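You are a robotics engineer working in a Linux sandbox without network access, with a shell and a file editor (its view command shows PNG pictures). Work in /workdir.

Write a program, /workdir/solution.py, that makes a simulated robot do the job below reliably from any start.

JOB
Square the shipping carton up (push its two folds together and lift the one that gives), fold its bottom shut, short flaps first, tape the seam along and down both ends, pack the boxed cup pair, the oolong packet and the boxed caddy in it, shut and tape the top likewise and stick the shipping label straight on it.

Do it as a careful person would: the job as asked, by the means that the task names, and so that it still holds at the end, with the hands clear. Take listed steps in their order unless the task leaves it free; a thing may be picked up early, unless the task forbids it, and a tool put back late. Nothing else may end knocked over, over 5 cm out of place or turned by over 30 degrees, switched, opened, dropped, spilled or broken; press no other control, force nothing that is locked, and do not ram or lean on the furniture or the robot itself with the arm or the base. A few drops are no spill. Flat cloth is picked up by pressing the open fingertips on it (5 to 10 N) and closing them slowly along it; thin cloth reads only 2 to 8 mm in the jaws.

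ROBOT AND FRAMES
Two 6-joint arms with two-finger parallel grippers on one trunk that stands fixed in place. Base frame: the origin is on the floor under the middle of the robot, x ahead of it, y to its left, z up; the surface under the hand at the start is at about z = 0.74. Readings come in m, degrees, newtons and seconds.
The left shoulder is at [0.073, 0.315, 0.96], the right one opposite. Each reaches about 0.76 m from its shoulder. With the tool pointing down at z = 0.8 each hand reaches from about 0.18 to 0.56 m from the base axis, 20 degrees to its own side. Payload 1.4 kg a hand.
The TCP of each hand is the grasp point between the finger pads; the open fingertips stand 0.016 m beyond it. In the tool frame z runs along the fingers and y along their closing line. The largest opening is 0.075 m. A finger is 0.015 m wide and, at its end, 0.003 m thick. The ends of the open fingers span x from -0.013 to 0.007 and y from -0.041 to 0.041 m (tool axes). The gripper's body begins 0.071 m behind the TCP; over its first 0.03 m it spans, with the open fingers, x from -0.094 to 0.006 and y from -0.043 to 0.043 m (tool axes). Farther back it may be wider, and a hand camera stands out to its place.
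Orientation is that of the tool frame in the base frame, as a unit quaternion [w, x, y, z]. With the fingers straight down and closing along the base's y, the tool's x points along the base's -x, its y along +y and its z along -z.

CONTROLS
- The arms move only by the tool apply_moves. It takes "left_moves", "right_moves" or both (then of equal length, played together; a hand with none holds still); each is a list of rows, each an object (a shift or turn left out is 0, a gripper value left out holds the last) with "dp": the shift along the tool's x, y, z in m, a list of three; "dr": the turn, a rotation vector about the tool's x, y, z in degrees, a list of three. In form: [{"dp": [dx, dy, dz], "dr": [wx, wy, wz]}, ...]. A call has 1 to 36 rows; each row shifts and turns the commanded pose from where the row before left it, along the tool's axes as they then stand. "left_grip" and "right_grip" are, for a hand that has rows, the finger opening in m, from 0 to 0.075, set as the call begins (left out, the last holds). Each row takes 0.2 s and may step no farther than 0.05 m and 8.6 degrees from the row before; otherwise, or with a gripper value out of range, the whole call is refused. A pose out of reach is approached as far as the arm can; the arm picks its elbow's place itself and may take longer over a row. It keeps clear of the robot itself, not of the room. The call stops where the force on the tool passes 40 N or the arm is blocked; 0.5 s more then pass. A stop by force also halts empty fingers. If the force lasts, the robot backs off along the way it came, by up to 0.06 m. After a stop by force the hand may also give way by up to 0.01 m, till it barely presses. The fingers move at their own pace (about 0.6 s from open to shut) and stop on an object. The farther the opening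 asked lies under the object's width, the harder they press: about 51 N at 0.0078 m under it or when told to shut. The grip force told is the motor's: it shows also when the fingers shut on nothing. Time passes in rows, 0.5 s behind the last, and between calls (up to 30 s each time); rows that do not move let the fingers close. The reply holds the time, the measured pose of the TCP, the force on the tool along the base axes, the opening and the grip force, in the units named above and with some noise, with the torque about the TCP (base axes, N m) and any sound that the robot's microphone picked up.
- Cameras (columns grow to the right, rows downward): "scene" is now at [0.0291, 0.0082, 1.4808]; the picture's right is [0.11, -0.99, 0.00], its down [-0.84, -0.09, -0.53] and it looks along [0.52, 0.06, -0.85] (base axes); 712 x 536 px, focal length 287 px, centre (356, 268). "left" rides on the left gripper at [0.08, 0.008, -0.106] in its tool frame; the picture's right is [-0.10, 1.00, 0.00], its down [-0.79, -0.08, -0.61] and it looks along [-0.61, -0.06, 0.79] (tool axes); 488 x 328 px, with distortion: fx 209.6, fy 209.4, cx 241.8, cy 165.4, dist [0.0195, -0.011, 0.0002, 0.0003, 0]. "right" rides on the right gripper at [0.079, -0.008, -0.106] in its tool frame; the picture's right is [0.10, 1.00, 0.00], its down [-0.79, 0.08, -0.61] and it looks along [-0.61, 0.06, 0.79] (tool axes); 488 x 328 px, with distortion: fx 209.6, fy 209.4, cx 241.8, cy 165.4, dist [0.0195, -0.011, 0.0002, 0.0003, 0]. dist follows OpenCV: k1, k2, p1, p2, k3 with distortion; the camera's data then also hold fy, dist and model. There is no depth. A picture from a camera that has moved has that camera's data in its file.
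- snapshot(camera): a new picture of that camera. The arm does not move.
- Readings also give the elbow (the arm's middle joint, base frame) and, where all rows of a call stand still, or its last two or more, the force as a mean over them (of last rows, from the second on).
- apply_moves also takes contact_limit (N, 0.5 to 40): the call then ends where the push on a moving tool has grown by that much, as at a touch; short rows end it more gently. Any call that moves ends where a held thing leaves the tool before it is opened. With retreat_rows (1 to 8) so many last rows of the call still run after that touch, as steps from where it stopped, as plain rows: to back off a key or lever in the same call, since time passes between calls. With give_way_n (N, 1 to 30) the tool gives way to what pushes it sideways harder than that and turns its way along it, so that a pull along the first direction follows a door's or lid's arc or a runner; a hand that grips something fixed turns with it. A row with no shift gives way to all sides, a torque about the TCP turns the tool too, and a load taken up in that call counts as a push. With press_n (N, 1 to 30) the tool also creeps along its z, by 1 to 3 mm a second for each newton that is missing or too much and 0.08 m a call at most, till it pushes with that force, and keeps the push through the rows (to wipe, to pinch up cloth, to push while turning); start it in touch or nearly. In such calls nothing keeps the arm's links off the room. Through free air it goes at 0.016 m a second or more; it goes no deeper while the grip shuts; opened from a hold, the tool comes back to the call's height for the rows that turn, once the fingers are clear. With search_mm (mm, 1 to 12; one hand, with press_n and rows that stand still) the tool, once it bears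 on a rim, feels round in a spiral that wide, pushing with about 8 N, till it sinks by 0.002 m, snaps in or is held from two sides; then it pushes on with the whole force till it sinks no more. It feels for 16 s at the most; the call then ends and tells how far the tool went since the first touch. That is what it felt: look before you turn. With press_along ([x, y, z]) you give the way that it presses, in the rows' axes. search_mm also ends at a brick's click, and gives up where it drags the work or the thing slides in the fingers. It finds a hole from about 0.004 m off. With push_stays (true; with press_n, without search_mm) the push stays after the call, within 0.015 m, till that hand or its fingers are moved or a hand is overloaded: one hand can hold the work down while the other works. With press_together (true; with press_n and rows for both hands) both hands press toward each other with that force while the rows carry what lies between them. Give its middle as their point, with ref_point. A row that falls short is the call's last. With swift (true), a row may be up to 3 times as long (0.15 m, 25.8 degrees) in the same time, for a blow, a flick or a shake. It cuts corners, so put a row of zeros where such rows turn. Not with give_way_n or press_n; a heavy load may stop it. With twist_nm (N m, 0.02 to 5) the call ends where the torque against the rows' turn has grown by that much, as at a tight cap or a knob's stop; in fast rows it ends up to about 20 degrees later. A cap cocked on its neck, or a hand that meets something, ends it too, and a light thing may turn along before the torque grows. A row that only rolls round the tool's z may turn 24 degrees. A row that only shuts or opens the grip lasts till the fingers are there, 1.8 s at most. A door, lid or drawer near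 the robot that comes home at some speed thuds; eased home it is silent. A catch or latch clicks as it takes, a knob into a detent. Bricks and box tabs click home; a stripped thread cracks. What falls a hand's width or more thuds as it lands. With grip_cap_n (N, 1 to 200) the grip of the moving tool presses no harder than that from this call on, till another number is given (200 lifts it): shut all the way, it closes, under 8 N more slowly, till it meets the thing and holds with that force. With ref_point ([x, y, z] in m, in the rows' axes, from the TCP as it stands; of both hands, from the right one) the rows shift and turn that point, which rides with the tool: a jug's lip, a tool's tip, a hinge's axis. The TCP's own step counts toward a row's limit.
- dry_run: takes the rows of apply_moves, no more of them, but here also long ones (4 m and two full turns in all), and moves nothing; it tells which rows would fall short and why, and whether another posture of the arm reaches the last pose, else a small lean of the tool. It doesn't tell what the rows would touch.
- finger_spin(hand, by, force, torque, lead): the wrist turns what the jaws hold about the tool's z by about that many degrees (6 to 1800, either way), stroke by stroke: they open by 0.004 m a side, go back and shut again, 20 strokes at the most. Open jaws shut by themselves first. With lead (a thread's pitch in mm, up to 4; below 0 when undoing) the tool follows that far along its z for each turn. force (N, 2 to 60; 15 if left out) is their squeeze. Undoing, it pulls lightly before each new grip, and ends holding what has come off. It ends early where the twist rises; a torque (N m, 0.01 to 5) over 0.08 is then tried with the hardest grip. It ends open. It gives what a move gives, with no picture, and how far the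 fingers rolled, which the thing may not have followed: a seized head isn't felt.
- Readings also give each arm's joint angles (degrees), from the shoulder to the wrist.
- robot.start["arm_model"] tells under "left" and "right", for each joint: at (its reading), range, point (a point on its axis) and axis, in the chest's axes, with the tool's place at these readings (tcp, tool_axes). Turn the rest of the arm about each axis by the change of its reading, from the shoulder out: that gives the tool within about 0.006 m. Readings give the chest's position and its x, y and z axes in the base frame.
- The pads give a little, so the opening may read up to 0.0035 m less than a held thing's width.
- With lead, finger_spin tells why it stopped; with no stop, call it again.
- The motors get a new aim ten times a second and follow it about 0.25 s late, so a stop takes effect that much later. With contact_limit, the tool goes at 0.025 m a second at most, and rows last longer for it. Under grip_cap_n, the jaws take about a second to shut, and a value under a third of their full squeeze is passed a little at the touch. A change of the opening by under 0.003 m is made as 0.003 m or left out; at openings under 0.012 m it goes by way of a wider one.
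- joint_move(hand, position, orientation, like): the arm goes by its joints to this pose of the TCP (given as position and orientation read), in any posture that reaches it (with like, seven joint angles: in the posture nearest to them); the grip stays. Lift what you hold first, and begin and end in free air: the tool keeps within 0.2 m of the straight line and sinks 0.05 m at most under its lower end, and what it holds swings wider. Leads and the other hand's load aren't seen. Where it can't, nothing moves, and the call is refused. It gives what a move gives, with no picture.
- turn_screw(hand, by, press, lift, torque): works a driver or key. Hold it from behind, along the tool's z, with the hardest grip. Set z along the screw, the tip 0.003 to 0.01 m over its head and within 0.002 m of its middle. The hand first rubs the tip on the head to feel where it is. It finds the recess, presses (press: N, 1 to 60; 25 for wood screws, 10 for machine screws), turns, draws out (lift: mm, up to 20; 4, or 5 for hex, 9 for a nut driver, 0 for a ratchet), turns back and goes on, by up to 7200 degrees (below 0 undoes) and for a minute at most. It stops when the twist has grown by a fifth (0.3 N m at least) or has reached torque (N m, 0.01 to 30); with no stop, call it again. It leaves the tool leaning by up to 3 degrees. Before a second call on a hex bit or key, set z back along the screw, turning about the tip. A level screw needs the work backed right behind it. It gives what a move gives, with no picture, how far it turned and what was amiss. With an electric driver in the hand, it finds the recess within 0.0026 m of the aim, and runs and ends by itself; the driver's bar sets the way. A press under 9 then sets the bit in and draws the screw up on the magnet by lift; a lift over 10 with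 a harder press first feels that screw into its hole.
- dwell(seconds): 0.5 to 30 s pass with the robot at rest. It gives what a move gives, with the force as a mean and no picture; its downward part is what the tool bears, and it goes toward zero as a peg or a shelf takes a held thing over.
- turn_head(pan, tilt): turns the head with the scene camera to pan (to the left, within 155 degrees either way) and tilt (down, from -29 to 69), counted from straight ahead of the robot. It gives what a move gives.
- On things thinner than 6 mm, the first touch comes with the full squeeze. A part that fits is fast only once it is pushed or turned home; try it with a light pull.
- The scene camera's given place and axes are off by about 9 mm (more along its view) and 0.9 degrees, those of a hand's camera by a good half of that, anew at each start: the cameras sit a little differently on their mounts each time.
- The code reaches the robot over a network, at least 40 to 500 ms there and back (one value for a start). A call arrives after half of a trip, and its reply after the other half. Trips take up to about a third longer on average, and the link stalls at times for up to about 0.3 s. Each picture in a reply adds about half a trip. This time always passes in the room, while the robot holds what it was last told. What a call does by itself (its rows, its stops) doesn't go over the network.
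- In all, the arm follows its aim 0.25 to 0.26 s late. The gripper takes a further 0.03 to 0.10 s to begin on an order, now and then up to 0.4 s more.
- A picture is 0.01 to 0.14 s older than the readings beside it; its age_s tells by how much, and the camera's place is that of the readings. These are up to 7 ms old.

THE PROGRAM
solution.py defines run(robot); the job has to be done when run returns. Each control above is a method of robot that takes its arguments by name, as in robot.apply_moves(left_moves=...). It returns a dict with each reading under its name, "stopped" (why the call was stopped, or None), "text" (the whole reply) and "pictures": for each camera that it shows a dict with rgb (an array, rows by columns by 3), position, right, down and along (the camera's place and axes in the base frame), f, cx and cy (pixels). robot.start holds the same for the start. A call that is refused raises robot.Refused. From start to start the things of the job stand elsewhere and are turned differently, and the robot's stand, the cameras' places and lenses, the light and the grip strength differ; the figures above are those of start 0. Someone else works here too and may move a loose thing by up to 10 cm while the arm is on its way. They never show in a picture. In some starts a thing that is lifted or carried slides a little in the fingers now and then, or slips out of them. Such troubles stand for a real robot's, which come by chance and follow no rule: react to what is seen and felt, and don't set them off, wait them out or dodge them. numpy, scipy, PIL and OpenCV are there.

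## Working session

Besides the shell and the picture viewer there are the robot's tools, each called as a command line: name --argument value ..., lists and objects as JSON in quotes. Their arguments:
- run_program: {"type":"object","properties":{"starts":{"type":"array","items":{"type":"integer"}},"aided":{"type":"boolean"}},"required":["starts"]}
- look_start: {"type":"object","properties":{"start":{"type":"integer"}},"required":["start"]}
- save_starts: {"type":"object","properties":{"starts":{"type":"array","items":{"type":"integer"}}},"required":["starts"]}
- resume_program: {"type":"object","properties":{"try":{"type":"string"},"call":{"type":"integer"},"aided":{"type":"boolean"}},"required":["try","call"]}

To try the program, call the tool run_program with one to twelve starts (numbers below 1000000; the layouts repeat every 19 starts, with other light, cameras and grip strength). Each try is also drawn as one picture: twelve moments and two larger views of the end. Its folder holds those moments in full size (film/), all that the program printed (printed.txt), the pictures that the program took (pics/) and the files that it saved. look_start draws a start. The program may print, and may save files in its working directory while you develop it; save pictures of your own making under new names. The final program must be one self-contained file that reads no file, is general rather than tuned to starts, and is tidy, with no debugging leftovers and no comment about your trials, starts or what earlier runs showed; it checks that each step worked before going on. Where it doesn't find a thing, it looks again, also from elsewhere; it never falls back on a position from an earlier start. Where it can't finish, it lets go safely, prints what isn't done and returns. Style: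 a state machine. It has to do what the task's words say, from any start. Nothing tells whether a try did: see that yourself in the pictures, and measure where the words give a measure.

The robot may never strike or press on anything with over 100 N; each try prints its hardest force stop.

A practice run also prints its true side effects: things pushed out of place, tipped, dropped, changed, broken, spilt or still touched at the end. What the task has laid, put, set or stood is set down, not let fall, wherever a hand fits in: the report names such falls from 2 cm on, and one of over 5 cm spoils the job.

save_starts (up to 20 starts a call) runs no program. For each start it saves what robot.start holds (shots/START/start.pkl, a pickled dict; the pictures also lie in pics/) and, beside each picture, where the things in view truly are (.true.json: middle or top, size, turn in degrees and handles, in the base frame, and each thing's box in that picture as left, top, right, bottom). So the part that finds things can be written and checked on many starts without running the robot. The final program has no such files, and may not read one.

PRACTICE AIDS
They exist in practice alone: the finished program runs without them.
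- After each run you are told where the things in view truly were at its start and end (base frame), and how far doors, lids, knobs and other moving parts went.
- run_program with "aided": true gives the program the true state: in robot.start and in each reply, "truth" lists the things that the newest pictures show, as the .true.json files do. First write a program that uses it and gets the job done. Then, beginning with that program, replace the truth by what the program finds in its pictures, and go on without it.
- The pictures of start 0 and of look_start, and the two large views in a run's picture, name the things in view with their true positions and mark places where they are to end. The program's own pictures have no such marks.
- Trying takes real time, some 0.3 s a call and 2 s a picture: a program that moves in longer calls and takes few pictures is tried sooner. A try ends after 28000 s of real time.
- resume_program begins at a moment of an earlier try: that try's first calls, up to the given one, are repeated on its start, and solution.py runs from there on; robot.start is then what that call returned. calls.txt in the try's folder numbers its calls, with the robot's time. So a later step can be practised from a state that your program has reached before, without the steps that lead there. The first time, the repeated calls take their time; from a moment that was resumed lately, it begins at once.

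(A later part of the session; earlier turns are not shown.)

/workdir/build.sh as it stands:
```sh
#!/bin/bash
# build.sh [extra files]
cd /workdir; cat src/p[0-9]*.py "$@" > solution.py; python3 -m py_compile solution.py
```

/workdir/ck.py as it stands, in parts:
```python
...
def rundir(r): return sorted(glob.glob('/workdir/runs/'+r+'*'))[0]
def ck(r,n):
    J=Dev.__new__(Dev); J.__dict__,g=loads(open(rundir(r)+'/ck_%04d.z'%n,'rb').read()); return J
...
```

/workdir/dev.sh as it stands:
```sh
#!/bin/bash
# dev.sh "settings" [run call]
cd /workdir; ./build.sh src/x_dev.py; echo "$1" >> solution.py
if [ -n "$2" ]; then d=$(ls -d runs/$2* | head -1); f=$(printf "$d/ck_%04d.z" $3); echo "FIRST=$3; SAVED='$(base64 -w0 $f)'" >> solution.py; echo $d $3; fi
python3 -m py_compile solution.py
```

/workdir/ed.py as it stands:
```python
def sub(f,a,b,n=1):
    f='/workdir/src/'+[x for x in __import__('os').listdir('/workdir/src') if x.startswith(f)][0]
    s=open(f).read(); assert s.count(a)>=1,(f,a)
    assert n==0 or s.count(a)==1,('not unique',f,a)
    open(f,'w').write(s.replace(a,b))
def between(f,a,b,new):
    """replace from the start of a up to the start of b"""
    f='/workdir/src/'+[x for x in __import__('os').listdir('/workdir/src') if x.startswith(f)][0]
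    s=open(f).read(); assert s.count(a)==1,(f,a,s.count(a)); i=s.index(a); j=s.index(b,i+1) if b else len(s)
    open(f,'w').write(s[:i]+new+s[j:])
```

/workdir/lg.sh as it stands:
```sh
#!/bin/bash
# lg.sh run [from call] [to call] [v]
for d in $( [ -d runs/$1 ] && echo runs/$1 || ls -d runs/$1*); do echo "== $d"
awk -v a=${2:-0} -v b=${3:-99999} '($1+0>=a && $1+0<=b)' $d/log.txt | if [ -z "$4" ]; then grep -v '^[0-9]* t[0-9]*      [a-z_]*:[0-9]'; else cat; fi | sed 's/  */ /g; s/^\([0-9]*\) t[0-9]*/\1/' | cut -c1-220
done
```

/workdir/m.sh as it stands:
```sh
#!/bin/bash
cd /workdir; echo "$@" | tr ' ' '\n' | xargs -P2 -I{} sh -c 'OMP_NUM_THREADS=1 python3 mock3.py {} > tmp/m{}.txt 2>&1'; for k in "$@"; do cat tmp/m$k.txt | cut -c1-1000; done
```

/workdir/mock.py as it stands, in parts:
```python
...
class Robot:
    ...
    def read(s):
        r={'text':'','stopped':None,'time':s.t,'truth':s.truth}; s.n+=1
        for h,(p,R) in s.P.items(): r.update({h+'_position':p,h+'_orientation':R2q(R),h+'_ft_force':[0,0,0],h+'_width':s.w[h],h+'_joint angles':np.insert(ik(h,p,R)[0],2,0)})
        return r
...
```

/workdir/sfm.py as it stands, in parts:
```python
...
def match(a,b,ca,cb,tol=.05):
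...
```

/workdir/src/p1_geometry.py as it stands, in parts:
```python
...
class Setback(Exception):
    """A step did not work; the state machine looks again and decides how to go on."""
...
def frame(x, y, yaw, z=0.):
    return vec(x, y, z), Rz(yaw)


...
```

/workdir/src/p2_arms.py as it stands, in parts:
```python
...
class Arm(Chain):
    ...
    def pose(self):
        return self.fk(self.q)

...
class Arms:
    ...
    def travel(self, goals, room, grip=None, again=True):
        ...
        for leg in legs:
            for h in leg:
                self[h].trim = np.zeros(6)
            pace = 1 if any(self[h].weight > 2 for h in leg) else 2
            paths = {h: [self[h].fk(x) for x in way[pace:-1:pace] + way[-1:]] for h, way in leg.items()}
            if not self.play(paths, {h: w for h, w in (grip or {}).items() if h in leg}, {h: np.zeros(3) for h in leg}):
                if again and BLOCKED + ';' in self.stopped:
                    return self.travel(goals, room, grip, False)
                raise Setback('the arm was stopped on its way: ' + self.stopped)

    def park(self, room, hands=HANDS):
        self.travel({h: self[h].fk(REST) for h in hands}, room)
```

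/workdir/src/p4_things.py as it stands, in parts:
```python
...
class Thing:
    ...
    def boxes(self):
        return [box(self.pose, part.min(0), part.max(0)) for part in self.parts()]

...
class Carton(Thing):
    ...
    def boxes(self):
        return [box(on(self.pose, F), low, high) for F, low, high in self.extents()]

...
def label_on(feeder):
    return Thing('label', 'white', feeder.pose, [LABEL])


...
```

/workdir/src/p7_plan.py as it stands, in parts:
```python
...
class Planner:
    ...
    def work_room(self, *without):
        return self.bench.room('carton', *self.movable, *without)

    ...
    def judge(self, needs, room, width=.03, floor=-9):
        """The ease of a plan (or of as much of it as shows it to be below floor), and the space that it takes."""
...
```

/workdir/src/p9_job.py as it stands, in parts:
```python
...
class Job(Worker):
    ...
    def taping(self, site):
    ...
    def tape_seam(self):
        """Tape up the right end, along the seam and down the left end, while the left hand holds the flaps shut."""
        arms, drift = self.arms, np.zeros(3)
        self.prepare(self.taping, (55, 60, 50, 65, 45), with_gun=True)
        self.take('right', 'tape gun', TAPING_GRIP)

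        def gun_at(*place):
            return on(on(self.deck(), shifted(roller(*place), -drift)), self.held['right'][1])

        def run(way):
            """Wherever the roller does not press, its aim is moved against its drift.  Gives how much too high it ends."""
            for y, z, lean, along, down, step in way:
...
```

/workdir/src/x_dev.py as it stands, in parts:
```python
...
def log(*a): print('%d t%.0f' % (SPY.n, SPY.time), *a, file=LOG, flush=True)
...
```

```bash
cd /workdir; ./lg.sh 099_start95 812 850 v | cut -c1-200; sed -n '/^def find_gun/,/^LABEL_HEIGHT/p' src/p4*; sed -n 125,221p src/p7*
```

```text
== runs/099_start95
812 slide:2075/prepare l[344 -17 825] e[1 2 1] [0 0 -0] F[-3 2 -0] w0 r[519 -154 816] e[0 -2 -4] [-0 0 -0] F[4 -0 0] w0
813 slide:2076/prepare l[322 -5 880] e[4 -3 5] [-0 -1 -0] F[1 -0 -2] w0 r[543 -172 872] e[-1 -2 1] [-0 -0 0] F[-5 2 -1] w0
814 prepare:2082/tape_seam l[192 397 983] e[0 -3 2] [0 -0 0] F[1 1 1] w0 r[204 -397 979] e[-5 5 1] [1 1 0] F[1 -1 1] w0
814 CHECK tape_top 3 prepare:2082/tape_seam
815 look_round:1845/prepare 
816 see look_round:1848/prepare m0.98 n171 moved [0 1 0] carton at [435 -79 790] 54 [90 90 84 87 85 79 79 51 51] | err [-2 0 0] yaw -0.2 true [90 ? ? ? ? ? ? 52 ?] tilt 90
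816 READY taping [435 -79 0] 54 ease 1.1
817 approach:1853/take r[327 -251 814] e[-2 1 -4] [-0 1 -0] F[-0 -0 0] w50
819 see approach:1855/take m0.84 n166 moved [-3 1 0] tape gun at [433 -419 769] -48 | err [-2 2 0] [-2 2 0] yaw 0 tilt 0
820 approach:1861/take r[323 -251 817] e[-3 -1 -1] [-0 0 -0] F[1 0 -1] w50
821 approach:1862/take r[326 -250 819] e[-1 1 1] [0 0 -0] F[0 -1 -1] w50
822 take:1901/tape_seam r[324 -251 760] e[-3 -1 -3] [-0 0 -0] F[0 0 1] w50
823 take:1903/tape_seam r[331 -248 767] e[4 2 4] [0 -1 0] F[0 1 -1] w50
824 take:1904/tape_seam r[329 -250 767] e[2 1 4] [-0 -0 0] F[0 -2 1] w22
825 take:1908/tape_seam r[331 -249 796] e[4 2 3] [-0 -0 1] F[1 -1 -6] w22
827 hold take:1909/tape_seam m0.65 n121 w22 [-2 2 3] [-0 1 1] tape gun at [440 -416 799] -47 | err [-2 0 3] [-2 0 4] yaw 1 tilt 0
828 >> tape_seam:2536/tape_top stopped in row 20 (right hand): the held thing left the tool; the commanded pose is now the measured one
828 SETBACK tape_top what the right hand held has slipped out
829 attempt:2201/back_off l[189 395 984] e[-1 -1 1] [0 -0 -0] F[1 -0 1] w0 r[498 -178 987] e[-0 1 1] [0 -0 0] F[0 0 0] w0
830 attempt:2201/back_off l[190 397 1039] e[3 2 -3] [-0 0 -0] F[-1 -2 -2] w0
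831 attempt:2201/back_off r[498 -179 984] e[-1 0 -2] [0 0 -0] F[-0 0 2] w0
832 attempt:2201/back_off r[487 -191 1037] e[-0 -1 -2] [-0 0 0] F[0 1 -1] w0
835 prepare:2082/tape_seam l[191 401 982] e[-0 0 1] [0 -0 -0] F[1 1 2] w0 r[209 -400 980] e[-0 1 2] [-0 -0 0] F[1 -1 0] w0
835 CHECK tape_top 3 prepare:2082/tape_seam
836 look_round:1845/prepare 
837 see look_round:1848/prepare m0.92 n146 moved [-6 9 0] carton at [429 -70 790] 57 [90 90 84 87 85 77 78 51 51] | err [-3 -0 0] yaw -0.7 true [90 ? ? ? ? ? ? 52 ?] tilt 90
838 found tape gun at [483 -267 769] -107
838 SETBACK tape_top there is no room to take the tape gun
839 attempt:2201/back_off 
840 attempt:2201/back_off l[190 400 1037] e[1 1 -4] [-0 1 -0] F[-2 0 -1] w0
841 attempt:2201/back_off 
842 attempt:2201/back_off r[206 -399 1035] e[0 1 -3] [1 1 -0] F[-1 1 -1] w0
843 prepare:2082/tape_seam l[191 400 982] e[-1 0 0] [0 -0 -0] F[2 0 1] w0 r[208 -401 979] e[-1 1 1] [-0 -0 -0] F[2 -1 2] w0
843 CHECK tape_top 3 prepare:2082/tape_seam
844 look_round:1845/prepare 
846 found carton at [429 -70 790] 57 [90 90 84 87 85 86 88 52 51] | err [-3 -0 0] yaw -0.4 true [90 ? ? ? ? ? ? 52 ?] tilt 90
846 SETBACK tape_top there is no room to take the tape gun
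847 attempt:2201/back_off 
848 attempt:2201/back_off l[191 399 1038] e[2 1 -3] [-0 0 -0] F[-2 -0 -2] w0
849 attempt:2201/back_off 
850 attempt:2201/back_off r[205 -399 1035] e[-0 1 -3] [0 1 -0] F[-2 0 -2] w0
def find_gun(view, others):
    guesses = []
    for roll, across, _, _ in patches(view, 'red', TABLE + 2 * Gun.HEIGHT, .002, others):
        for handle, length, _, _ in patches(view, 'red', TABLE + .04, .001, others):
            if across < .1 and .06 < length < .16 and .08 < np.linalg.norm(roll - handle) < .18:
                R = Rz(heading(roll - handle) - heading(Gun.ROLL.mean(0) - Gun.HANDLE.mean(0)))
                guesses.append(Gun((vec(*(roll - R @ Gun.ROLL.mean(0))[:2], TABLE + Gun.HEIGHT), R)))
    return best_of(guesses, [view], others)


def tape_marks(views, F, rows):
    """For each visible row across a seam, whether it shows tape: more orange than the card, or else glossy.

    F has its y along the seam and its z out of the face.
    """
    across, marks = vec(-.058, -.052, -.046, -.008, 0, .008, .046, .052, .058), np.full(len(rows), np.nan)
    points = F[0] + vec(*[[(x, y, 0) for x in across] for y in rows]) @ F[1].T
    for view in views:
        if unit(view.pose[0] - F[0]) @ F[1][:, 2] > .2:
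            pixels = view.pixels(points)
            r, g, _ = np.log(view.sample((view.rgb / view.white).astype(np.float32), pixels) + .01).transpose(2, 0, 1)
            orange, bright = (np.median(x[:, 3:6], 1) - np.maximum(np.median(x[:, :3], 1), np.median(x[:, 6:], 1))
                              for x in (r - g, r))
            seen = ((pixels > 2) & (pixels < vec(*view.hidden.shape[::-1]) - 3)).all((1, 2))
            seen &= view.sample(view.hidden.astype(np.float32), pixels).max(1) < .1
            marks[seen] = np.fmax(marks, np.maximum(orange / .06, bright / .12))[seen]
    return marks[~np.isnan(marks)] > 1


# The feeder's frame is at the middle of the label that it offers, with x away from the label's free end.
LABEL_HEIGHT = .075
    def inner_grip(self, name, contents):
        """A grip on a good that lies in the carton beside other contents, and its ease."""
        good = self.bench.things[name]
        grips = [(.002 * abs(tilt) + .008 * abs(skew) + 4 * abs(aside), from_above(good, turn + skew, tilt, aside, .005))
                 for turn in good.grip_turns for skew in range(-16, 17, 8) for tilt in range(-25, 16, 5)
                 for aside in vec(-.4, 0, .4) * good.half[:2].max()]
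        return self.grip('left', name, grips, room=self.bench.room(name) + [b for other in contents for b in other.boxes()])

    def parking(self, good, grip, keep_free):
        """A place to which a grip can bring a good, if possible one from which it can be packed."""
        room, dots, packing = self.bench.room(good.name), good.dots(), packing_grips(good)

        def needs(F):
            body = placed(F, dots)
            yield self.footing(body) - .3
            yield body + (0, 0, 0, .004)
            yield from ({'left': raised(on(F, grip), lift)} for lift in (0, .06))
            yield Room(good.at(F).boxes()).gap(keep_free) / .03
            yield max(.6, *(self.judge([{'left': raised(on(F, g), lift)} for lift in (0, .06)], room, .075)[0] for g in packing))

        options = [(.6 * math.hypot(x - .33, y - .55), frame(x, y, yaw, TABLE + good.half[2])) for x in np.arange(.24, .6, .02)
                   for y in np.arange(.04, .6, .02) for yaw in range(0, 360, 30)]
        place, ease = self.choose(options, needs, room, .075)
        if ease < 0:
            raise Cramped(f'there is no room to set the {good.name} down')
        return place

    def dragging(self, name, keep_free):
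        """The hand's direction and the shift by which a good can be drawn to where it is easy to grip, or None for the shift."""
        good, room = self.bench.things[name], self.bench.room(name)
        dots, grips, best = good.dots(), plain_grips(good, False), (.1, None, None)
        start = min(room.gap(placed(good.pose, dots)), BODY.gap(placed(good.pose, dots)))

        def touching(R, pose):
            return [{'left': on_top(good.at(pose), R, lift)} for lift in (0, .03)]

        def needs(shift):
            F = shifted(good.pose, shift)
            yield self.footing(placed(F, dots))
            for between in blend(good.pose, F, 4):
                yield (room.gap(placed(between, dots)) - min(start - .008, .004)) / .015
            yield from touching(R, F)
            yield self.choose(grips, lambda grip: [{'left': raised(on(F, grip), lift)} for lift in (0, .06)], room, .075)[1]
            yield max(.7, Room(good.at(F).boxes()).gap(keep_free) / .03)

        shifts = [(3 * math.hypot(x, y), vec(x, y, 0)) for x in np.arange(-.14, .13, .02) for y in np.arange(-.12, .13, .02)
                  if math.hypot(x, y) > .025]
        for azimuths in ((-20, 0, 20, 40), (-100, -80, -60, -40), (60, 80, 100)):
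            R, ease = self.choose([(.004 * tilt, pointing(azimuth, tilt)) for azimuth in azimuths for tilt in range(0, 51, 10)],
                                  lambda R: touching(R, good.pose), room, 0)
            if ease > best[0]:
                shift, further = self.choose(shifts, needs, room, 0)
                best = max(best, (min(ease, further), R, shift), key=lambda option: option[0])
            if best[0] > .6:
                break
        return best[1:]

    def gun_rests(self):
        """Places out of the carton's way where the gun can be taken by the taping grip, best first, each with its ease."""
        gun = self.bench.things['tape gun']
        (grip, _), dots = self.plain_grip('right', 'tape gun'), gun.dots()

        def needs(F):
            yield self.footing(on(F, frame(-.115, .045, 0))[0][None]) - (.5 if F is gun.pose else 1)
            for g in (TAPING_GRIP,) if F is gun.pose else (TAPING_GRIP, grip):
                yield from ({'right': raised(on(F, g), lift)} for lift in (0, .07))
            if F is not gun.pose:
                yield placed(F, dots)
                yield (self.bench.clutter_distance(placed(F, dots)).min() - .015) / .015

        def cost(F):
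            return 5 * (placed(F, dots)[:, :2] @ (.6, 1)).max() + .25 * (F is not gun.pose)

        groups = [[on(frame(x, y, yaw, gun.pose[0][2]), frame(*-TAPING_GRIP[0][:2], 0)) for x in np.arange(.26, .5, .015)
                   for y in np.arange(-.42, -.15, .01)] for yaw in range(-85, -35, 7)]
        room = self.bench.room('tape gun')
        rests = [self.choose([(cost(F), F) for F in group], needs, room, .05) for group in groups + [[gun.pose]]]
        rests += [self.choose([(.1 * cost(F), F) for F in group], lambda F: itertools.chain([.2], needs(F)), room, .05)
                  for group in groups]
        return sorted([(F, ease) for F, ease in rests if ease > -.1], key=lambda rest: cost(rest[0]) - rest[1])

    def viewpoint(self, hand, target, azimuth, elevation=30, distance=.28, **beside):
        """A pose from which a hand's camera sees a target from about the given direction, beside the other hand."""
        options = [(.012 * abs(turn) + .015 * abs(rise) + 2 * abs(further) + .002 * abs(roll),
                    (Rz(azimuth + turn) @ Ry(-elevation - rise) @ (distance + further, 0, 0), roll))
                   for turn in range(-60, 61, 15) for rise in range(-10, 41, 10) for further in (-.04, 0, .05)
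                   for roll in (-60, -30, 0, 30, 60)]

        def pose_of(choice):
            return on(looking(target + choice[0], target, choice[1], 12), inverse(self.eyes.mount[hand]))

        def needs(choice):
            yield {hand: pose_of(choice)}
            for h, pose in beside.items():
                yield ball_gap(*[self.arms[k].balls(self.arms[k].ik(p)[0]) for k, p in ((h, pose), (hand, pose_of(choice)))]) / .03

        return pose_of(self.choose(options, needs, self.bench.room() + [TABLE_TOP], .08)[0])
```

```bash
cd /workdir; V=7 ./m.sh 13 16 2>&1 | cut -c1-1200; sed -n 1,153p src/p6* | sed -n '95,153p'
```

```text
13 [gun 39,-47,-50] [air] [ddy] [drag ket]  [ket] > [ket] sq(33,3,0)0.6 {0r ball17@[ 37 -27  83] 0.6, 6 ballsbody 1.5, 6 balls 2.0} <l(33,10,0)1.3 fo(34,6,0)1.3 > ta(39,-12,55)1.1 > <l(33,4,0)1.3 <l(38,6,0)1.3 pa(36,9,-10)1.0 pa(36,9,-10)1.0 pa(36,9,-10)0.5 {12 num 0.5, 4l work 1.1, 10l joint4 1.2} > fo(39,6,16)1.0 > ta(38,-8,45)0.2 {0(4r body7 0.2, 1r body7 0.4, 14 balls 1.1) 0.2, 1 num 4.1, 2 num 4.2} > la(36,-6,5)1.3 [gun 47,-32,2] | 506 calls 69s square/take/r/body:-2 square/put/r/body:-1 label/peel_lab/r/room:-1 tidy/put/r/body:-2
16 [gun 39,-48,-50] [air] [ket] [ddy] > [ket] sq(33,1,0)0.5 {0r ball17@[ 37 -28  83] 0.5, 6 balls 1.0, 6 ballsbody 1.5} <l(33,8,0)1.3 fo(34,0,0)1.3 > ta(39,-12,50)1.0 > <l(33,3,0)1.3 <l(38,4,10)1.3 > pa(38,9,-10)0.3 {12 num 0.3, 8l joint6 1.0, 2l joint6 1.0} [air] pa(38,9,-10)1.0 pa(38,9,-10)0.3 {12 num 0.3, 8l joint6 1.0, 2l joint6 1.0} [ket] pa(38,9,-10)1.0 pa(38,9,-10)0.3 {12 num 0.3, 8l joint6 1.0, 2l joint6 1.0} [ddy] pa(38,9,-10)1.0 > fo(38,16,16)0.6 {7 num 0.6, 4l ball25@[47 37 94] 2.0, 0l joint6 2.1} > ta(38,-14,45)0.6 {0(14 balls 0.6, 4r body9 0.6, 17 balls 0.7) 0.6, 1 num 2.3, 2 num 2.6} > la(34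,-9,5)1.3 [gun 47,-35,-1] | 553 calls 96s square/take/r/body:-2 label/peel_lab/r/room:-1 tidy/put/r/body:-2

def spreading(arm, F, bend, lift=0.):
    """The fingertips inside a long flap: the left ones inside the far flap, the right ones inside the near one."""
    s = arm.side
    return arm.nearest(lambda i, j: on(F, tips(on_flap(s, bend, 0, .055 + lift, -.016 if s > 0 else -.009),
                                               Ry(-15 - 15 * s - i) @ Rx(-s * (45 + j)) @ DOWN)), (2, 2))


# The gun is held from the far side for taping; the wrist reaches that grip only if the gun lies turned to the right.
TAPING_GRIP = vec(-.197, .033, -.006), Ry(-10) @ Rz(180) @ DOWN
UPRIGHT = vec([0, 0, -1], [0, -1, 0], [-1, 0, 0])


def roller(y, z, lean=0):
    """The gun's pose with its roller in the plane of the seam, and its handle leaning to the left."""
    return vec(0, y, z), Rx(-lean) @ UPRIGHT


def bridging(z):
    """The open left fingers across the seam."""
    return tips((0, .055, z), pointing(-90, 38))


def holding_down(z):
    """The left fingertips on the far flap, beside the gun's way."""
    return tips((.054, 0, z), pointing(-143, 55))


def from_above(good, turn, tilt, aside=0., rise=.002):
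    """A grip on a good, in its frame; it may be set aside toward the camera."""
    return vec(-aside * cos(turn), -aside * sin(turn), good.half[2] + rise), pointing(turn, tilt)


def on_top(good, R, lift=0.):
    """The shut fingertips on the middle of a good."""
    return tips(good.pose[0] + (0, 0, good.half[2] + lift), R)


def pinching(azimuth, pitch):
    """Fingers that close up and down, with the camera on their left."""
    return Rz(azimuth) @ Ry(pitch) @ vec([0, 0, 1], [1, 0, 0], [0, 1, 0])


LABEL_X = -.036
HANGING = inverse(tips((-.038, 0, 0), pinching(0, -10)))      # the pinched label in the tool's frame


def laying(angle, y=0., z=0.):
    """The right hand with the label, whose free end rests on the carton."""
    return tips((LABEL_X, .05 - .087 * cos(angle) + y, LID + .002 + .087 * sin(angle) + z), pinching(90, 28))


def rubbing(y, z):
    return tips((LABEL_X, y, LID + z), pointing(-90, 25))


# For each good: its place along the seam and above the carton's floor; the hand's azimuth, tilt and shift along it.
PACKING = {'boxed cup pair': (.04, 0, -90, -10, .017), 'oolong packet': (.04, .038, -90, -10, 0),
           'boxed caddy': (-.063, 0, 90, -12, 0)}
```

```bash
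cd /workdir; cat > tmp/t13.py <<'EOF'
exec(open('/workdir/ck.py').read())
for r,n in (('099_start89',731),('099_start92',None)):
    if n is None: n=[int(l.split()[0]) for l in open(rundir(r)+'/log.txt') if 'CHECK tape_top' in l][-1]
    J=ck(r,n); J.bench.fixed+=label_on(J.bench.things['label feeder']).boxes(); room=J.plan.work_room()
    for yaw in (35,40,45,50,55):
        best=sorted(((round(J.plan.judge(J.taping(frame(x,y,yaw)),room,floor=0)[0],2),round(x,3),round(y,3)) for x in np.arange(.345,.42,.0075) for y in np.arange(-.2,-.03,.01)),reverse=True)
        print(r,yaw,[tuple(map(float,b)) for b in best[:4]])
EOF
./build.sh src/x_dev.py; time python3 tmp/t13.py
```

```text
099_start89 35 [(0.71, 0.36, -0.12), (0.71, 0.36, -0.13), (0.71, 0.36, -0.14), (0.71, 0.36, -0.15)]
099_start89 40 [(0.96, 0.375, -0.08), (0.93, 0.375, -0.09), (0.92, 0.382, -0.08), (0.79, 0.375, -0.07)]
099_start89 45 [(1.02, 0.39, -0.06), (1.01, 0.39, -0.07), (0.98, 0.39, -0.05), (0.86, 0.398, -0.07)]
099_start89 50 [(0.98, 0.39, -0.08), (0.82, 0.39, -0.07), (0.77, 0.39, -0.06), (0.68, 0.398, -0.09)]
099_start89 55 [(0.66, 0.39, -0.1), (0.64, 0.398, -0.1), (0.61, 0.39, -0.09), (0.53, 0.39, -0.08)]
099_start92 35 [(0.65, 0.36, -0.15), (0.54, 0.368, -0.16), (0.54, 0.352, -0.14), (0.53, 0.352, -0.15)]
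099_start92 40 [(1.0, 0.375, -0.1), (1.0, 0.375, -0.11), (0.9, 0.375, -0.12), (0.86, 0.368, -0.13)]
099_start92 45 [(1.02, 0.382, -0.1), (1.02, 0.382, -0.11), (1.01, 0.39, -0.1), (1.0, 0.39, -0.08)]
099_start92 50 [(1.01, 0.39, -0.07), (1.01, 0.39, -0.08), (1.01, 0.39, -0.09), (1.01, 0.39, -0.1)]
099_start92 55 [(0.5, 0.39, -0.13), (0.49, 0.39, -0.12), (0.48, 0.39, -0.1), (0.48, 0.39, -0.11)]
real	0m5.024s
user	0m5.177s
sys	0m0.044s
```

```bash
cd /workdir; sed -i 's/(55, 60, 50, 65, 45), with_gun/(55, 60, 50, 45, 65, 40), with_gun/' src/p9*; ./build.sh; V=7 ./m.sh 13 16 12 6 2>&1 | grep -o "^[0-9]* \|ta([^)]*)[-0-9.]* \({[^}]*}\)\?\|FAIL.*\|| .*" | tr '\n' ' '
```

```text
13  ta(39,-12,55)1.1  ta(38,-11,40)0.6 {0(14 balls 0.6, 17 balls 0.7, 4r body7 1.0) 0.6, 1 num 3.0, 2 num 3.2} | 507 calls 46s square/take/r/body:-2 square/put/r/body:-1 label/peel_lab/r/room:-1 tidy/put/r/body:-2 16  ta(39,-14,45)1.1  ta(38,-14,40)0.6 {0(14 balls 0.6, 17 balls 1.0, 10l ball42@[46  5 84] 1.3) 0.6, 1 num 2.4, 2 num 2.6} | 553 calls 113s square/take/r/body:-2 label/peel_lab/r/room:-1 tidy/put/r/body:-2 12  ta(36,-18,55)0.6 {1 num 0.6, 0(17 balls 1.1, 14 balls 1.1, 4r body12 1.9) 1.0, 2 num 1.1} ta(36,-20,40)0.5 {1 num 0.5, 0(4r body10 0.6, 1r body10 0.9, 2 ballsbody 1.2) 0.6, 2 num 1.0} | 610 calls 133s square/take/r/body:-11 square/put/r/body:-9 pack/approach/l/room:-3 pack/close_in/l/room:-3 label/peel_lab/r/room:-1 tidy/put/r/body:-11 6  ta(38,-17,40)1.0  ta(38,-17,40)1.0  | 598 calls 129s pack/approach/l/room:-3 pack/close_in/l/room:-3 label/peel_lab/r/room:-1 
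```

```bash
cd /workdir; python3 - <<'EOF'
import glob,re,collections,numpy as np
M=collections.defaultdict(list)
for d in sorted(glob.glob('runs/085*')+glob.glob('runs/092*')+glob.glob('runs/099*')):
    for l in open(d+'/log.txt'):
        t=l.split()
        if len(t)>3 and re.match(r'[a-z_]+:\d+/',t[2]):
            for e in re.findall(r' e\[([^\]]*)\]',l):
                v=np.linalg.norm([float(x) for x in e.split()])
                if v>20: M[re.sub(r':\d+','',t[2])].append((round(v),d[5:],t[0]))
for k,v in M.items(): print(k,len(v),sorted(v,reverse=True)[:4])
EOF
```

```text
squeeze/lift 16 [(48, '092_start79', '210'), (45, '085_start57', '187'), (43, '092_start79', '211'), (43, '085_start57', '156')]
fold_flaps/fold_top 31 [(25, '099_start100', '596'), (25, '092_start88', '883'), (24, '099_start96', '684'), (24, '099_start100', '595')]
drag/move_aside 34 [(39, '092_start87', '459'), (39, '092_start87', '431'), (39, '092_start81', '1271'), (38, '092_start81', '974')]
fold_flaps/fold_bottom 16 [(84, '092_start86', '282'), (84, '092_start86', '281'), (83, '092_start86', '278'), (83, '092_start77', '257')]
push_flap/fold_flaps 59 [(94, '092_start77', '261'), (85, '092_start86', '291'), (85, '092_start86', '290'), (84, '092_start86', '297')]
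tape_seam/tape_top 11 [(28, '099_start99', '762'), (27, '099_start89', '790'), (25, '085_start69', '992'), (24, '099_start89', '789')]
slide/prepare 51 [(39, '099_start92', '176'), (37, '099_start92', '175'), (34, '099_start89', '155'), (34, '092_start79', '135')]
raise_walls/square 2 [(21, '085_start62', '207'), (21, '085_start62', '206')]
attempt/back_off 2 [(22, '099_start98', '582'), (22, '085_start66', '540')]
take/carry 5 [(26, '099_start95', '148'), (23, '092_start88', '65'), (23, '085_start73', '881'), (22, '092_start88', '64')]
put/carry 1 [(22, '092_start85', '908')]
take/tape_seam 3 [(21, '092_start88', '531'), (21, '092_start88', '529'), (20, '092_start88', '530')]
tape_seam/tape_bottom 1 [(24, '099_start100', '323')]
put/tape_seam 4 [(82, '099_start89', '796'), (71, '099_start89', '799'), (68, '099_start89', '800'), (42, '099_start89', '803')]
```

```bash
cd /workdir; cat > tmp/e.py <<'EOF'
from ed import *
sub('p2',"""                raise Setback('the arm was stopped on its way: ' + self.stopped)
""","""                raise Setback('the arm was stopped on its way: ' + self.stopped)
            if max(np.linalg.norm(self[h].pose[0] - self[h].aim[0]) for h in leg) > .045:
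                raise Setback('something holds the arm up')
""")
EOF
PYTHONPATH=. python3 tmp/e.py; ./build.sh; ./m.sh 4 | cut -c1-100,300-; ./dev.sh "MAX_SETBACKS=7"
```

```text
4 [gun 44,-41,-50] [air] [ket] > sq(44,10,8)1.0 <l(42,17,8)1.1 fo(45,7,0)1.3 > ta(48,-9,55)1.1 > <l(calls 32s label/peel_lab/r/room:-1
```

run_program --starts '[101,103,104,105,106,107,108,109,110,111,114,115]' --aided true

```text
start 101: the program ran to its end; ended at 1675 s after 925 calls; force stops 0; side effects: none; picture: runs/101_start101/film.png
truly, at the start (base frame, m): shipping carton middle [0.329, -0.032, 0.742], turned -94.0 degrees; boxed cup pair middle [0.3, 0.202, 0.759], turned -160.0 degrees; shipping carton inside top [0.287, -0.029, 0.813], turned -94.0 degrees; oolong packet middle [0.421, 0.125, 0.757], turned 171.0 degrees; boxed caddy middle [0.463, 0.236, 0.76], turned 9.0 degrees; shipping label middle [0.581, -0.43, 0.815], turned -91.0 degrees; shipping carton back wall middle [0.318, -0.172, 0.751], turned to 178.0 degrees (shut 90.0, open 0.0); shipping carton back bottom flap middle [0.235, -0.165, 0.751], turned to 0.0 degrees (shut 90.0, open 0.0); infuser basket middle [0.285, 0.5, 0.758], turned 90.0 degrees; shipping carton back top flap middle [0.402, -0.178, 0.751], turned to 0.0 degrees (shut 90.0, open 0.0); millstone lid middle [0.295, 0.41, 0.752], turned 90.0 degrees; crank handle middle [0.285, 0.579, 0.77], turned 90.0 degrees; shipping carton front bottom flap middle [0.246, -0.026, 0.742], turned to 0.0 degrees (shut 90.0, open 0.0); shipping carton left wall middle [0.332, -0.002, 0.748], turned to 2.0 degrees (shut 90.0, open 0.0); shipping carton left bottom flap middle [0.252, 0.004, 0.748], turned to 0.0 degrees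 (shut 90.0, open 0.0); shipping carton front top flap middle [0.413, -0.039, 0.742], turned to 0.0 degrees (shut 90.0, open 0.0)
truly, at the end (base frame, m): shipping carton middle [0.437, -0.122, 0.79], turned -86.0 degrees; shipping label middle [0.327, -0.124, 0.84], turned 4.0 degrees; millstone lid middle [0.295, 0.41, 0.752], turned 90.0 degrees; infuser basket middle [0.285, 0.5, 0.758], turned 90.0 degrees; crank handle middle [0.285, 0.579, 0.77], turned 90.0 degrees; red tape gun middle [0.381, -0.409, 0.769], turned 2.0 degrees; millstone bowl middle [0.425, 0.424, 0.771], turned -30.0 degrees; tasting cup middle [0.19, -0.6, 0.754], turned 90.0 degrees; shipping carton right top flap middle [0.371, -0.194, 0.834], turned to 89.8 degrees (shut 90.0, open 0.0); shipping carton right wall middle [0.373, -0.229, 0.79], turned to 89.9 degrees (shut 90.0, open 0.0); tasting cup middle [0.27, -0.6, 0.754], turned 90.0 degrees; parts holder middle [0.285, 0.625, 0.757], turned -90.0 degrees; shipping carton back top flap middle [0.33, -0.131, 0.838], turned to 90.0 degrees (shut 90.0, open 0.0); tasting cup middle [0.35, -0.6, 0.754], turned 90.0 degrees; shipping carton back wall middle [0.294, -0.133, 0.79], turned to 90.1 degrees (shut 90.0, open 0.0); tasting cup middle [0.19, -0.68, 0.754], turned 90.0 degrees
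truly, parts that move: shipping carton back wall turns from 90 (shut) to 0 (open) degrees: 178 at the start, 45 to 178 on the way, 90.1 at the end; shipping carton back bottom flap turns from 90 (shut) to 0 (open) degrees: 0 at the start, 0 to 90.3 on the way, 90 at the end; shipping carton back top flap turns from 90 (shut) to 0 (open) degrees: 0 at the start, 0 to 90.3 on the way, 90 at the end; shipping carton front bottom flap turns from 90 (shut) to 0 (open) degrees: 0 at the start, 0 to 90.4 on the way, 90 at the end; shipping carton left wall turns from 90 (shut) to 0 (open) degrees: 2 at the start, 2 to 135 on the way, 89.9 at the end; shipping carton left bottom flap turns from 90 (shut) to 0 (open) degrees: 0 at the start, 0 to 106.3 on the way, 89.7 at the end; shipping carton front top flap turns from 90 (shut) to 0 (open) degrees: 0 at the start, -4.6 to 90.3 on the way, 90.1 at the end; shipping carton left top flap turns from 90 (shut) to 0 (open) degrees: 0 at the start, 0 to 101.3 on the way, 89.8 at the end
the carton is packed, taped and labelled

start 103: the program ran to its end; ended at 1552 s after 891 calls; force stops 0; side effects: none; picture: runs/101_start103/film.png
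truly, at the start (base frame, m): shipping carton middle [0.331, 0.105, 0.742], turned -65.0 degrees; boxed cup pair middle [0.346, 0.405, 0.759], turned -32.0 degrees; shipping carton inside top [0.293, 0.087, 0.813], turned -65.0 degrees; oolong packet middle [0.367, 0.287, 0.757], turned 94.0 degrees; boxed caddy middle [0.265, 0.3, 0.76], turned 158.0 degrees; shipping label middle [0.578, -0.268, 0.815], turned -88.0 degrees; shipping carton back bottom flap middle [0.315, -0.057, 0.751], turned to 0.0 degrees (shut 90.0, open 0.0); shipping carton front bottom flap middle [0.255, 0.069, 0.742], turned to 0.0 degrees (shut 90.0, open 0.0); shipping carton left bottom flap middle [0.246, 0.098, 0.748], turned to 0.0 degrees (shut 90.0, open 0.0); shipping carton left wall middle [0.318, 0.132, 0.748], turned to 2.0 degrees (shut 90.0, open 0.0); shipping carton left top flap middle [0.39, 0.167, 0.748], turned to 0.0 degrees (shut 90.0, open 0.0); shipping carton back wall middle [0.39, -0.021, 0.751], turned to 178.0 degrees (shut 90.0, open 0.0); shipping carton front top flap middle [0.407, 0.141, 0.742], turned to 0.0 degrees (shut 90.0, open 0.0); shipping carton back top flap middle [0.466, 0.015, 0.751], turned to 0.0 degrees (shut 90.0, open 0.0); carton leaflet middle [0.587, 0.202, 0.886], turned -86.0 degrees; red tape gun middle [0.379, -0.24, 0.769], turned 0.0 degrees
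truly, at the end (base frame, m): shipping carton middle [0.463, -0.025, 0.79], turned -85.0 degrees; shipping label middle [0.359, -0.034, 0.84], turned 5.0 degrees; tasting cup middle [0.19, -0.45, 0.754], turned 90.0 degrees; tasting cup middle [0.27, -0.45, 0.754], turned 90.0 degrees; tasting cup middle [0.19, -0.53, 0.754], turned 90.0 degrees; tasting cup middle [0.27, -0.53, 0.754], turned 90.0 degrees; tasting cup middle [0.35, -0.45, 0.754], turned 90.0 degrees; millstone lid middle [0.295, 0.56, 0.752], turned 90.0 degrees; tasting cup middle [0.35, -0.53, 0.754], turned 90.0 degrees; red tape gun middle [0.378, -0.242, 0.769], turned 0.0 degrees; little teapot middle [0.439, -0.494, 0.765], turned -82.0 degrees; infuser basket middle [0.285, 0.65, 0.758], turned 90.0 degrees; millstone bowl middle [0.425, 0.574, 0.771], turned -30.0 degrees; shipping carton right wall middle [0.401, -0.134, 0.79], turned to 89.9 degrees (shut 90.0, open 0.0); shipping carton right top flap middle [0.398, -0.098, 0.834], turned to 89.8 degrees (shut 90.0, open 0.0); little teapot lid middle [0.445, -0.61, 0.754], turned 90.0 degrees
truly, parts that move: shipping carton back bottom flap turns from 90 (shut) to 0 (open) degrees: 0 at the start, 0 to 90.3 on the way, 90 at the end; shipping carton front bottom flap turns from 90 (shut) to 0 (open) degrees: 0 at the start, 0 to 90.3 on the way, 90 at the end; shipping carton left bottom flap turns from 90 (shut) to 0 (open) degrees: 0 at the start, 0 to 106.3 on the way, 89.6 at the end; shipping carton left wall turns from 90 (shut) to 0 (open) degrees: 2 at the start, 2 to 135 on the way, 89.9 at the end; shipping carton left top flap turns from 90 (shut) to 0 (open) degrees: 0 at the start, 0 to 101.3 on the way, 89.8 at the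 end; shipping carton back wall turns from 90 (shut) to 0 (open) degrees: 178 at the start, 45 to 178 on the way, 90.1 at the end; shipping carton front top flap turns from 90 (shut) to 0 (open) degrees: 0 at the start, -5.2 to 90.3 on the way, 90.1 at the end; shipping carton back top flap turns from 90 (shut) to 0 (open) degrees: 0 at the start, 0 to 90.3 on the way, 90.2 at the end
squaring the carton: the boxed cup pair is not where it was
the carton is packed, taped and labelled

start 104: the program ran to its end; ended at 1445 s after 853 calls; force stops 0; side effects: none; picture: runs/101_start104/film.png
truly, at the start (base frame, m): shipping carton middle [0.416, -0.018, 0.742], turned -82.0 degrees; boxed cup pair middle [0.382, 0.282, 0.759], turned 160.0 degrees; shipping carton inside top [0.374, -0.023, 0.813], turned -82.0 degrees; oolong packet middle [0.361, 0.173, 0.757], turned 26.0 degrees; boxed caddy middle [0.504, 0.284, 0.76], turned -13.0 degrees; shipping label middle [0.631, -0.425, 0.815], turned -91.0 degrees; shipping carton back bottom flap middle [0.352, -0.168, 0.751], turned to 0.0 degrees (shut 90.0, open 0.0); shipping carton back wall middle [0.435, -0.156, 0.751], turned to 178.0 degrees (shut 90.0, open 0.0); shipping carton front bottom flap middle [0.333, -0.029, 0.742], turned to 0.0 degrees (shut 90.0, open 0.0); shipping carton left bottom flap middle [0.333, 0.001, 0.748], turned to 0.0 degrees (shut 90.0, open 0.0); shipping carton left wall middle [0.412, 0.012, 0.748], turned to 2.0 degrees (shut 90.0, open 0.0); millstone lid middle [0.345, 0.41, 0.752], turned 90.0 degrees; shipping carton back top flap middle [0.518, -0.145, 0.751], turned to 0.0 degrees (shut 90.0, open 0.0); shipping carton left top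 flap middle [0.491, 0.023, 0.748], turned to 0.0 degrees (shut 90.0, open 0.0); red tape gun middle [0.427, -0.36, 0.769], turned 3.0 degrees; millstone bowl middle [0.475, 0.424, 0.771], turned -30.0 degrees
truly, at the end (base frame, m): shipping carton middle [0.481, -0.086, 0.79], turned -86.0 degrees; shipping label middle [0.373, -0.09, 0.84], turned 5.0 degrees; millstone lid middle [0.345, 0.41, 0.752], turned 90.0 degrees; infuser basket middle [0.335, 0.5, 0.758], turned 90.0 degrees; tasting cup middle [0.24, -0.6, 0.754], turned 90.0 degrees; red tape gun middle [0.428, -0.363, 0.769], turned 2.0 degrees; tasting cup middle [0.32, -0.6, 0.754], turned 90.0 degrees; millstone bowl middle [0.475, 0.424, 0.771], turned -30.0 degrees; parts holder middle [0.335, 0.625, 0.757], turned -90.0 degrees; shipping carton right wall middle [0.417, -0.193, 0.79], turned to 90.1 degrees (shut 90.0, open 0.0); shipping carton right top flap middle [0.415, -0.157, 0.834], turned to 89.8 degrees (shut 90.0, open 0.0); tasting cup middle [0.4, -0.6, 0.754], turned 90.0 degrees; tasting cup middle [0.24, -0.68, 0.754], turned 90.0 degrees; shipping carton back top flap middle [0.374, -0.094, 0.838], turned to 90.1 degrees (shut 90.0, open 0.0); tasting cup middle [0.32, -0.68, 0.754], turned 90.0 degrees; shipping carton back wall middle [0.338, -0.097, 0.79], turned to 89.9 degrees (shut 90.0, open 0.0)
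truly, parts that move: shipping carton back bottom flap turns from 90 (shut) to 0 (open) degrees: 0 at the start, 0 to 90.3 on the way, 90 at the end; shipping carton back wall turns from 90 (shut) to 0 (open) degrees: 178 at the start, 45 to 178 on the way, 89.9 at the end; shipping carton front bottom flap turns from 90 (shut) to 0 (open) degrees: 0 at the start, 0 to 90.3 on the way, 90 at the end; shipping carton left bottom flap turns from 90 (shut) to 0 (open) degrees: 0 at the start, 0 to 106.8 on the way, 89.7 at the end; shipping carton left wall turns from 90 (shut) to 0 (open) degrees: 2 at the start, 2 to 135 on the way, 90.1 at the end; shipping carton back top flap turns from 90 (shut) to 0 (open) degrees: 0 at the start, 0 to 90.3 on the way, 90.1 at the end; shipping carton left top flap turns from 90 (shut) to 0 (open) degrees: 0 at the start, 0 to 101.3 on the way, 89.8 at the end; shipping carton front top flap turns from 90 (shut) to 0 (open) degrees: 0 at the start, -4.3 to 90.3 on the way, 90.1 at the end
the carton is packed, taped and labelled

start 105: the program ran to its end; ended at 1466 s after 762 calls; force stops 0; side effects: none; picture: runs/101_start105/film.png
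truly, at the start (base frame, m): shipping carton middle [0.485, 0.075, 0.742], turned -90.0 degrees; boxed cup pair middle [0.584, 0.243, 0.759], turned -38.0 degrees; shipping carton inside top [0.443, 0.075, 0.813], turned -90.0 degrees; oolong packet middle [0.469, 0.321, 0.757], turned 71.0 degrees; boxed caddy middle [0.639, 0.344, 0.76], turned -95.0 degrees; shipping label middle [0.678, -0.335, 0.815], turned -90.0 degrees; shipping carton back bottom flap middle [0.401, -0.065, 0.751], turned to 0.0 degrees (shut 90.0, open 0.0); shipping carton front bottom flap middle [0.401, 0.075, 0.742], turned to 0.0 degrees (shut 90.0, open 0.0); shipping carton back wall middle [0.485, -0.065, 0.751], turned to 178.0 degrees (shut 90.0, open 0.0); shipping carton left bottom flap middle [0.405, 0.105, 0.748], turned to 0.0 degrees (shut 90.0, open 0.0); shipping carton left wall middle [0.485, 0.105, 0.748], turned to 2.0 degrees (shut 90.0, open 0.0); shipping carton back top flap middle [0.569, -0.065, 0.751], turned to 0.0 degrees (shut 90.0, open 0.0); millstone lid middle [0.395, 0.51, 0.752], turned 90.0 degrees; red tape gun middle [0.479, -0.29, 0.769], turned 0.0 degrees; shipping carton left top flap middle [0.565, 0.105, 0.748], turned to 0.0 degrees (shut 90.0, open 0.0); shipping carton front top flap middle [0.569, 0.075, 0.742], turned to 0.0 degrees (shut 90.0, open 0.0)
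truly, at the end (base frame, m): shipping carton middle [0.523, -0.036, 0.79], turned -85.0 degrees; shipping label middle [0.419, -0.047, 0.84], turned 6.0 degrees; tasting cup middle [0.29, -0.5, 0.754], turned 90.0 degrees; tasting cup middle [0.37, -0.5, 0.754], turned 90.0 degrees; tasting cup middle [0.29, -0.58, 0.754], turned 90.0 degrees; millstone lid middle [0.395, 0.51, 0.752], turned 90.0 degrees; tasting cup middle [0.37, -0.58, 0.754], turned 90.0 degrees; tasting cup middle [0.45, -0.5, 0.754], turned 90.0 degrees; infuser basket middle [0.385, 0.6, 0.758], turned 90.0 degrees; tasting cup middle [0.45, -0.58, 0.754], turned 90.0 degrees; red tape gun middle [0.483, -0.289, 0.769], turned 0.0 degrees; shipping carton right wall middle [0.461, -0.144, 0.79], turned to 90.0 degrees (shut 90.0, open 0.0); shipping carton right top flap middle [0.458, -0.108, 0.834], turned to 89.8 degrees (shut 90.0, open 0.0); millstone bowl middle [0.525, 0.524, 0.771], turned -30.0 degrees; little teapot middle [0.539, -0.544, 0.765], turned -82.0 degrees; shipping carton back top flap middle [0.415, -0.046, 0.838], turned to 90.2 degrees (shut 90.0, open 0.0)
truly, parts that move: shipping carton back bottom flap turns from 90 (shut) to 0 (open) degrees: 0 at the start, 0 to 90.3 on the way, 90 at the end; shipping carton front bottom flap turns from 90 (shut) to 0 (open) degrees: 0 at the start, 0 to 90.3 on the way, 90 at the end; shipping carton back wall turns from 90 (shut) to 0 (open) degrees: 178 at the start, 45 to 178 on the way, 90 at the end; shipping carton left bottom flap turns from 90 (shut) to 0 (open) degrees: 0 at the start, 0 to 105.5 on the way, 89.7 at the end; shipping carton left wall turns from 90 (shut) to 0 (open) degrees: 2 at the start, 2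 to 135 on the way, 90 at the end; shipping carton back top flap turns from 90 (shut) to 0 (open) degrees: 0 at the start, 0 to 90.3 on the way, 90.2 at the end; shipping carton left top flap turns from 90 (shut) to 0 (open) degrees: 0 at the start, 0 to 101.4 on the way, 89.8 at the end; shipping carton front top flap turns from 90 (shut) to 0 (open) degrees: 0 at the start, -5.4 to 90.3 on the way, 90.2 at the end
the carton is packed, taped and labelled

start 106: the program ran to its end; ended at 1417 s after 819 calls; force stops 0; side effects: none; picture: runs/101_start106/film.png
truly, at the start (base frame, m): shipping carton middle [0.373, 0.114, 0.742], turned -89.0 degrees; boxed cup pair middle [0.375, 0.378, 0.759], turned 131.0 degrees; shipping carton inside top [0.331, 0.113, 0.813], turned -89.0 degrees; oolong packet middle [0.57, 0.375, 0.757], turned -46.0 degrees; boxed caddy middle [0.366, 0.268, 0.76], turned -126.0 degrees; shipping label middle [0.583, -0.34, 0.815], turned -87.0 degrees; shipping carton back bottom flap middle [0.293, -0.028, 0.751], turned to 0.0 degrees (shut 90.0, open 0.0); shipping carton back wall middle [0.376, -0.026, 0.751], turned to 178.0 degrees (shut 90.0, open 0.0); shipping carton front bottom flap middle [0.29, 0.112, 0.742], turned to 0.0 degrees (shut 90.0, open 0.0); shipping carton left bottom flap middle [0.293, 0.142, 0.748], turned to 0.0 degrees (shut 90.0, open 0.0); shipping carton left wall middle [0.373, 0.144, 0.748], turned to 2.0 degrees (shut 90.0, open 0.0); shipping carton back top flap middle [0.46, -0.024, 0.751], turned to 0.0 degrees (shut 90.0, open 0.0); shipping carton left top flap middle [0.453, 0.146, 0.748], turned to 0.0 degrees (shut 90.0, open 0.0); millstone lid middle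 [0.295, 0.51, 0.752], turned 90.0 degrees; shipping carton front top flap middle [0.457, 0.116, 0.742], turned to 0.0 degrees (shut 90.0, open 0.0); red tape gun middle [0.378, -0.23, 0.769], turned 1.0 degrees
truly, at the end (base frame, m): shipping carton middle [0.474, -0.012, 0.79], turned -85.0 degrees; shipping label middle [0.363, -0.02, 0.84], turned 5.0 degrees; tasting cup middle [0.19, -0.5, 0.754], turned 90.0 degrees; tasting cup middle [0.27, -0.5, 0.754], turned 90.0 degrees; millstone lid middle [0.295, 0.51, 0.752], turned 90.0 degrees; tasting cup middle [0.35, -0.5, 0.754], turned 90.0 degrees; tasting cup middle [0.19, -0.58, 0.754], turned 90.0 degrees; tasting cup middle [0.27, -0.58, 0.754], turned 90.0 degrees; infuser basket middle [0.285, 0.6, 0.758], turned 90.0 degrees; millstone bowl middle [0.425, 0.524, 0.771], turned -30.0 degrees; tasting cup middle [0.35, -0.58, 0.754], turned 90.0 degrees; red tape gun middle [0.378, -0.23, 0.769], turned 0.0 degrees; little teapot middle [0.439, -0.544, 0.765], turned -82.0 degrees; shipping carton right wall middle [0.411, -0.12, 0.79], turned to 89.9 degrees (shut 90.0, open 0.0); shipping carton right top flap middle [0.408, -0.084, 0.834], turned to 89.8 degrees (shut 90.0, open 0.0); parts holder middle [0.285, 0.725, 0.757], turned -90.0 degrees
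truly, parts that move: shipping carton back bottom flap turns from 90 (shut) to 0 (open) degrees: 0 at the start, 0 to 90.3 on the way, 90 at the end; shipping carton back wall turns from 90 (shut) to 0 (open) degrees: 178 at the start, 45 to 178 on the way, 90.1 at the end; shipping carton front bottom flap turns from 90 (shut) to 0 (open) degrees: 0 at the start, 0 to 90.3 on the way, 90 at the end; shipping carton left bottom flap turns from 90 (shut) to 0 (open) degrees: 0 at the start, 0 to 106.9 on the way, 89.7 at the end; shipping carton left wall turns from 90 (shut) to 0 (open) degrees: 2 at the start, 2 to 135 on the way, 89.9 at the end; shipping carton back top flap turns from 90 (shut) to 0 (open) degrees: 0 at the start, 0 to 90.4 on the way, 90.1 at the end; shipping carton left top flap turns from 90 (shut) to 0 (open) degrees: 0 at the start, 0 to 101.4 on the way, 89.8 at the end; shipping carton front top flap turns from 90 (shut) to 0 (open) degrees: 0 at the start, -4.4 to 90.3 on the way, 90.1 at the end
the carton is packed, taped and labelled

start 107: the program ran to its end; ended at 1667 s after 837 calls; force stops 0; side effects: none; picture: runs/101_start107/film.png
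truly, at the start (base frame, m): shipping carton middle [0.335, -0.025, 0.742], turned -90.0 degrees; boxed cup pair middle [0.235, 0.18, 0.759], turned -90.0 degrees; shipping carton inside top [0.293, -0.025, 0.813], turned -90.0 degrees; oolong packet middle [0.317, 0.211, 0.757], turned 65.0 degrees; boxed caddy middle [0.458, 0.201, 0.76], turned -139.0 degrees; shipping label middle [0.528, -0.435, 0.815], turned -90.0 degrees; shipping carton back wall middle [0.335, -0.165, 0.751], turned to 178.0 degrees (shut 90.0, open 0.0); shipping carton back bottom flap middle [0.251, -0.165, 0.751], turned to 0.0 degrees (shut 90.0, open 0.0); shipping carton back top flap middle [0.419, -0.165, 0.751], turned to 0.0 degrees (shut 90.0, open 0.0); shipping carton front bottom flap middle [0.251, -0.025, 0.742], turned to 0.0 degrees (shut 90.0, open 0.0); shipping carton left wall middle [0.335, 0.005, 0.748], turned to 2.0 degrees (shut 90.0, open 0.0); shipping carton left bottom flap middle [0.255, 0.005, 0.748], turned to 0.0 degrees (shut 90.0, open 0.0); shipping carton front top flap middle [0.419, -0.025, 0.742], turned to 0.0 degrees (shut 90.0, open 0.0); shipping carton left top flap middle [0.415, 0.005, 0.748], turned to 0.0 degrees (shut 90.0, open 0.0); carton leaflet middle [0.575, -0.045, 0.886], turned -90.0 degrees; millstone bowl middle [0.375, 0.424, 0.771], turned -30.0 degrees
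truly, at the end (base frame, m): shipping carton middle [0.428, -0.131, 0.79], turned -87.0 degrees; shipping label middle [0.317, -0.135, 0.84], turned 4.0 degrees; millstone lid middle [0.245, 0.41, 0.752], turned 90.0 degrees; infuser basket middle [0.235, 0.5, 0.758], turned 90.0 degrees; red tape gun middle [0.329, -0.393, 0.769], turned 2.0 degrees; crank handle middle [0.235, 0.579, 0.77], turned 90.0 degrees; millstone bowl middle [0.375, 0.424, 0.771], turned -30.0 degrees; shipping carton right top flap middle [0.361, -0.201, 0.834], turned to 89.8 degrees (shut 90.0, open 0.0); shipping carton right wall middle [0.362, -0.237, 0.79], turned to 89.9 degrees (shut 90.0, open 0.0); tasting cup middle [0.22, -0.6, 0.754], turned 90.0 degrees; tasting cup middle [0.14, -0.6, 0.754], turned 90.0 degrees; tasting cup middle [0.3, -0.6, 0.754], turned 90.0 degrees; shipping carton back top flap middle [0.321, -0.137, 0.838], turned to 90.0 degrees (shut 90.0, open 0.0); parts holder middle [0.235, 0.625, 0.757], turned -90.0 degrees; shipping carton back wall middle [0.285, -0.14, 0.79], turned to 90.1 degrees (shut 90.0, open 0.0); brewer base middle [0.365, 0.605, 0.749], turned -90.0 degrees
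truly, parts that move: shipping carton back wall turns from 90 (shut) to 0 (open) degrees: 178 at the start, 45 to 178 on the way, 90.1 at the end; shipping carton back bottom flap turns from 90 (shut) to 0 (open) degrees: 0 at the start, 0 to 90.3 on the way, 90 at the end; shipping carton back top flap turns from 90 (shut) to 0 (open) degrees: 0 at the start, 0 to 90.3 on the way, 90 at the end; shipping carton front bottom flap turns from 90 (shut) to 0 (open) degrees: 0 at the start, 0 to 90.4 on the way, 90 at the end; shipping carton left wall turns from 90 (shut) to 0 (open) degrees: 2 at the start, 2 to 135 on the way, 89.9 at the end; shipping carton left bottom flap turns from 90 (shut) to 0 (open) degrees: 0 at the start, 0 to 106.4 on the way, 89.6 at the end; shipping carton front top flap turns from 90 (shut) to 0 (open) degrees: 0 at the start, -5.5 to 90.3 on the way, 90.1 at the end; shipping carton left top flap turns from 90 (shut) to 0 (open) degrees: 0 at the start, 0 to 101.3 on the way, 89.7 at the end
the carton is packed, taped and labelled

start 108: the program ran to its end; ended at 1548 s after 925 calls; force stops 0; side effects: none; picture: runs/101_start108/film.png
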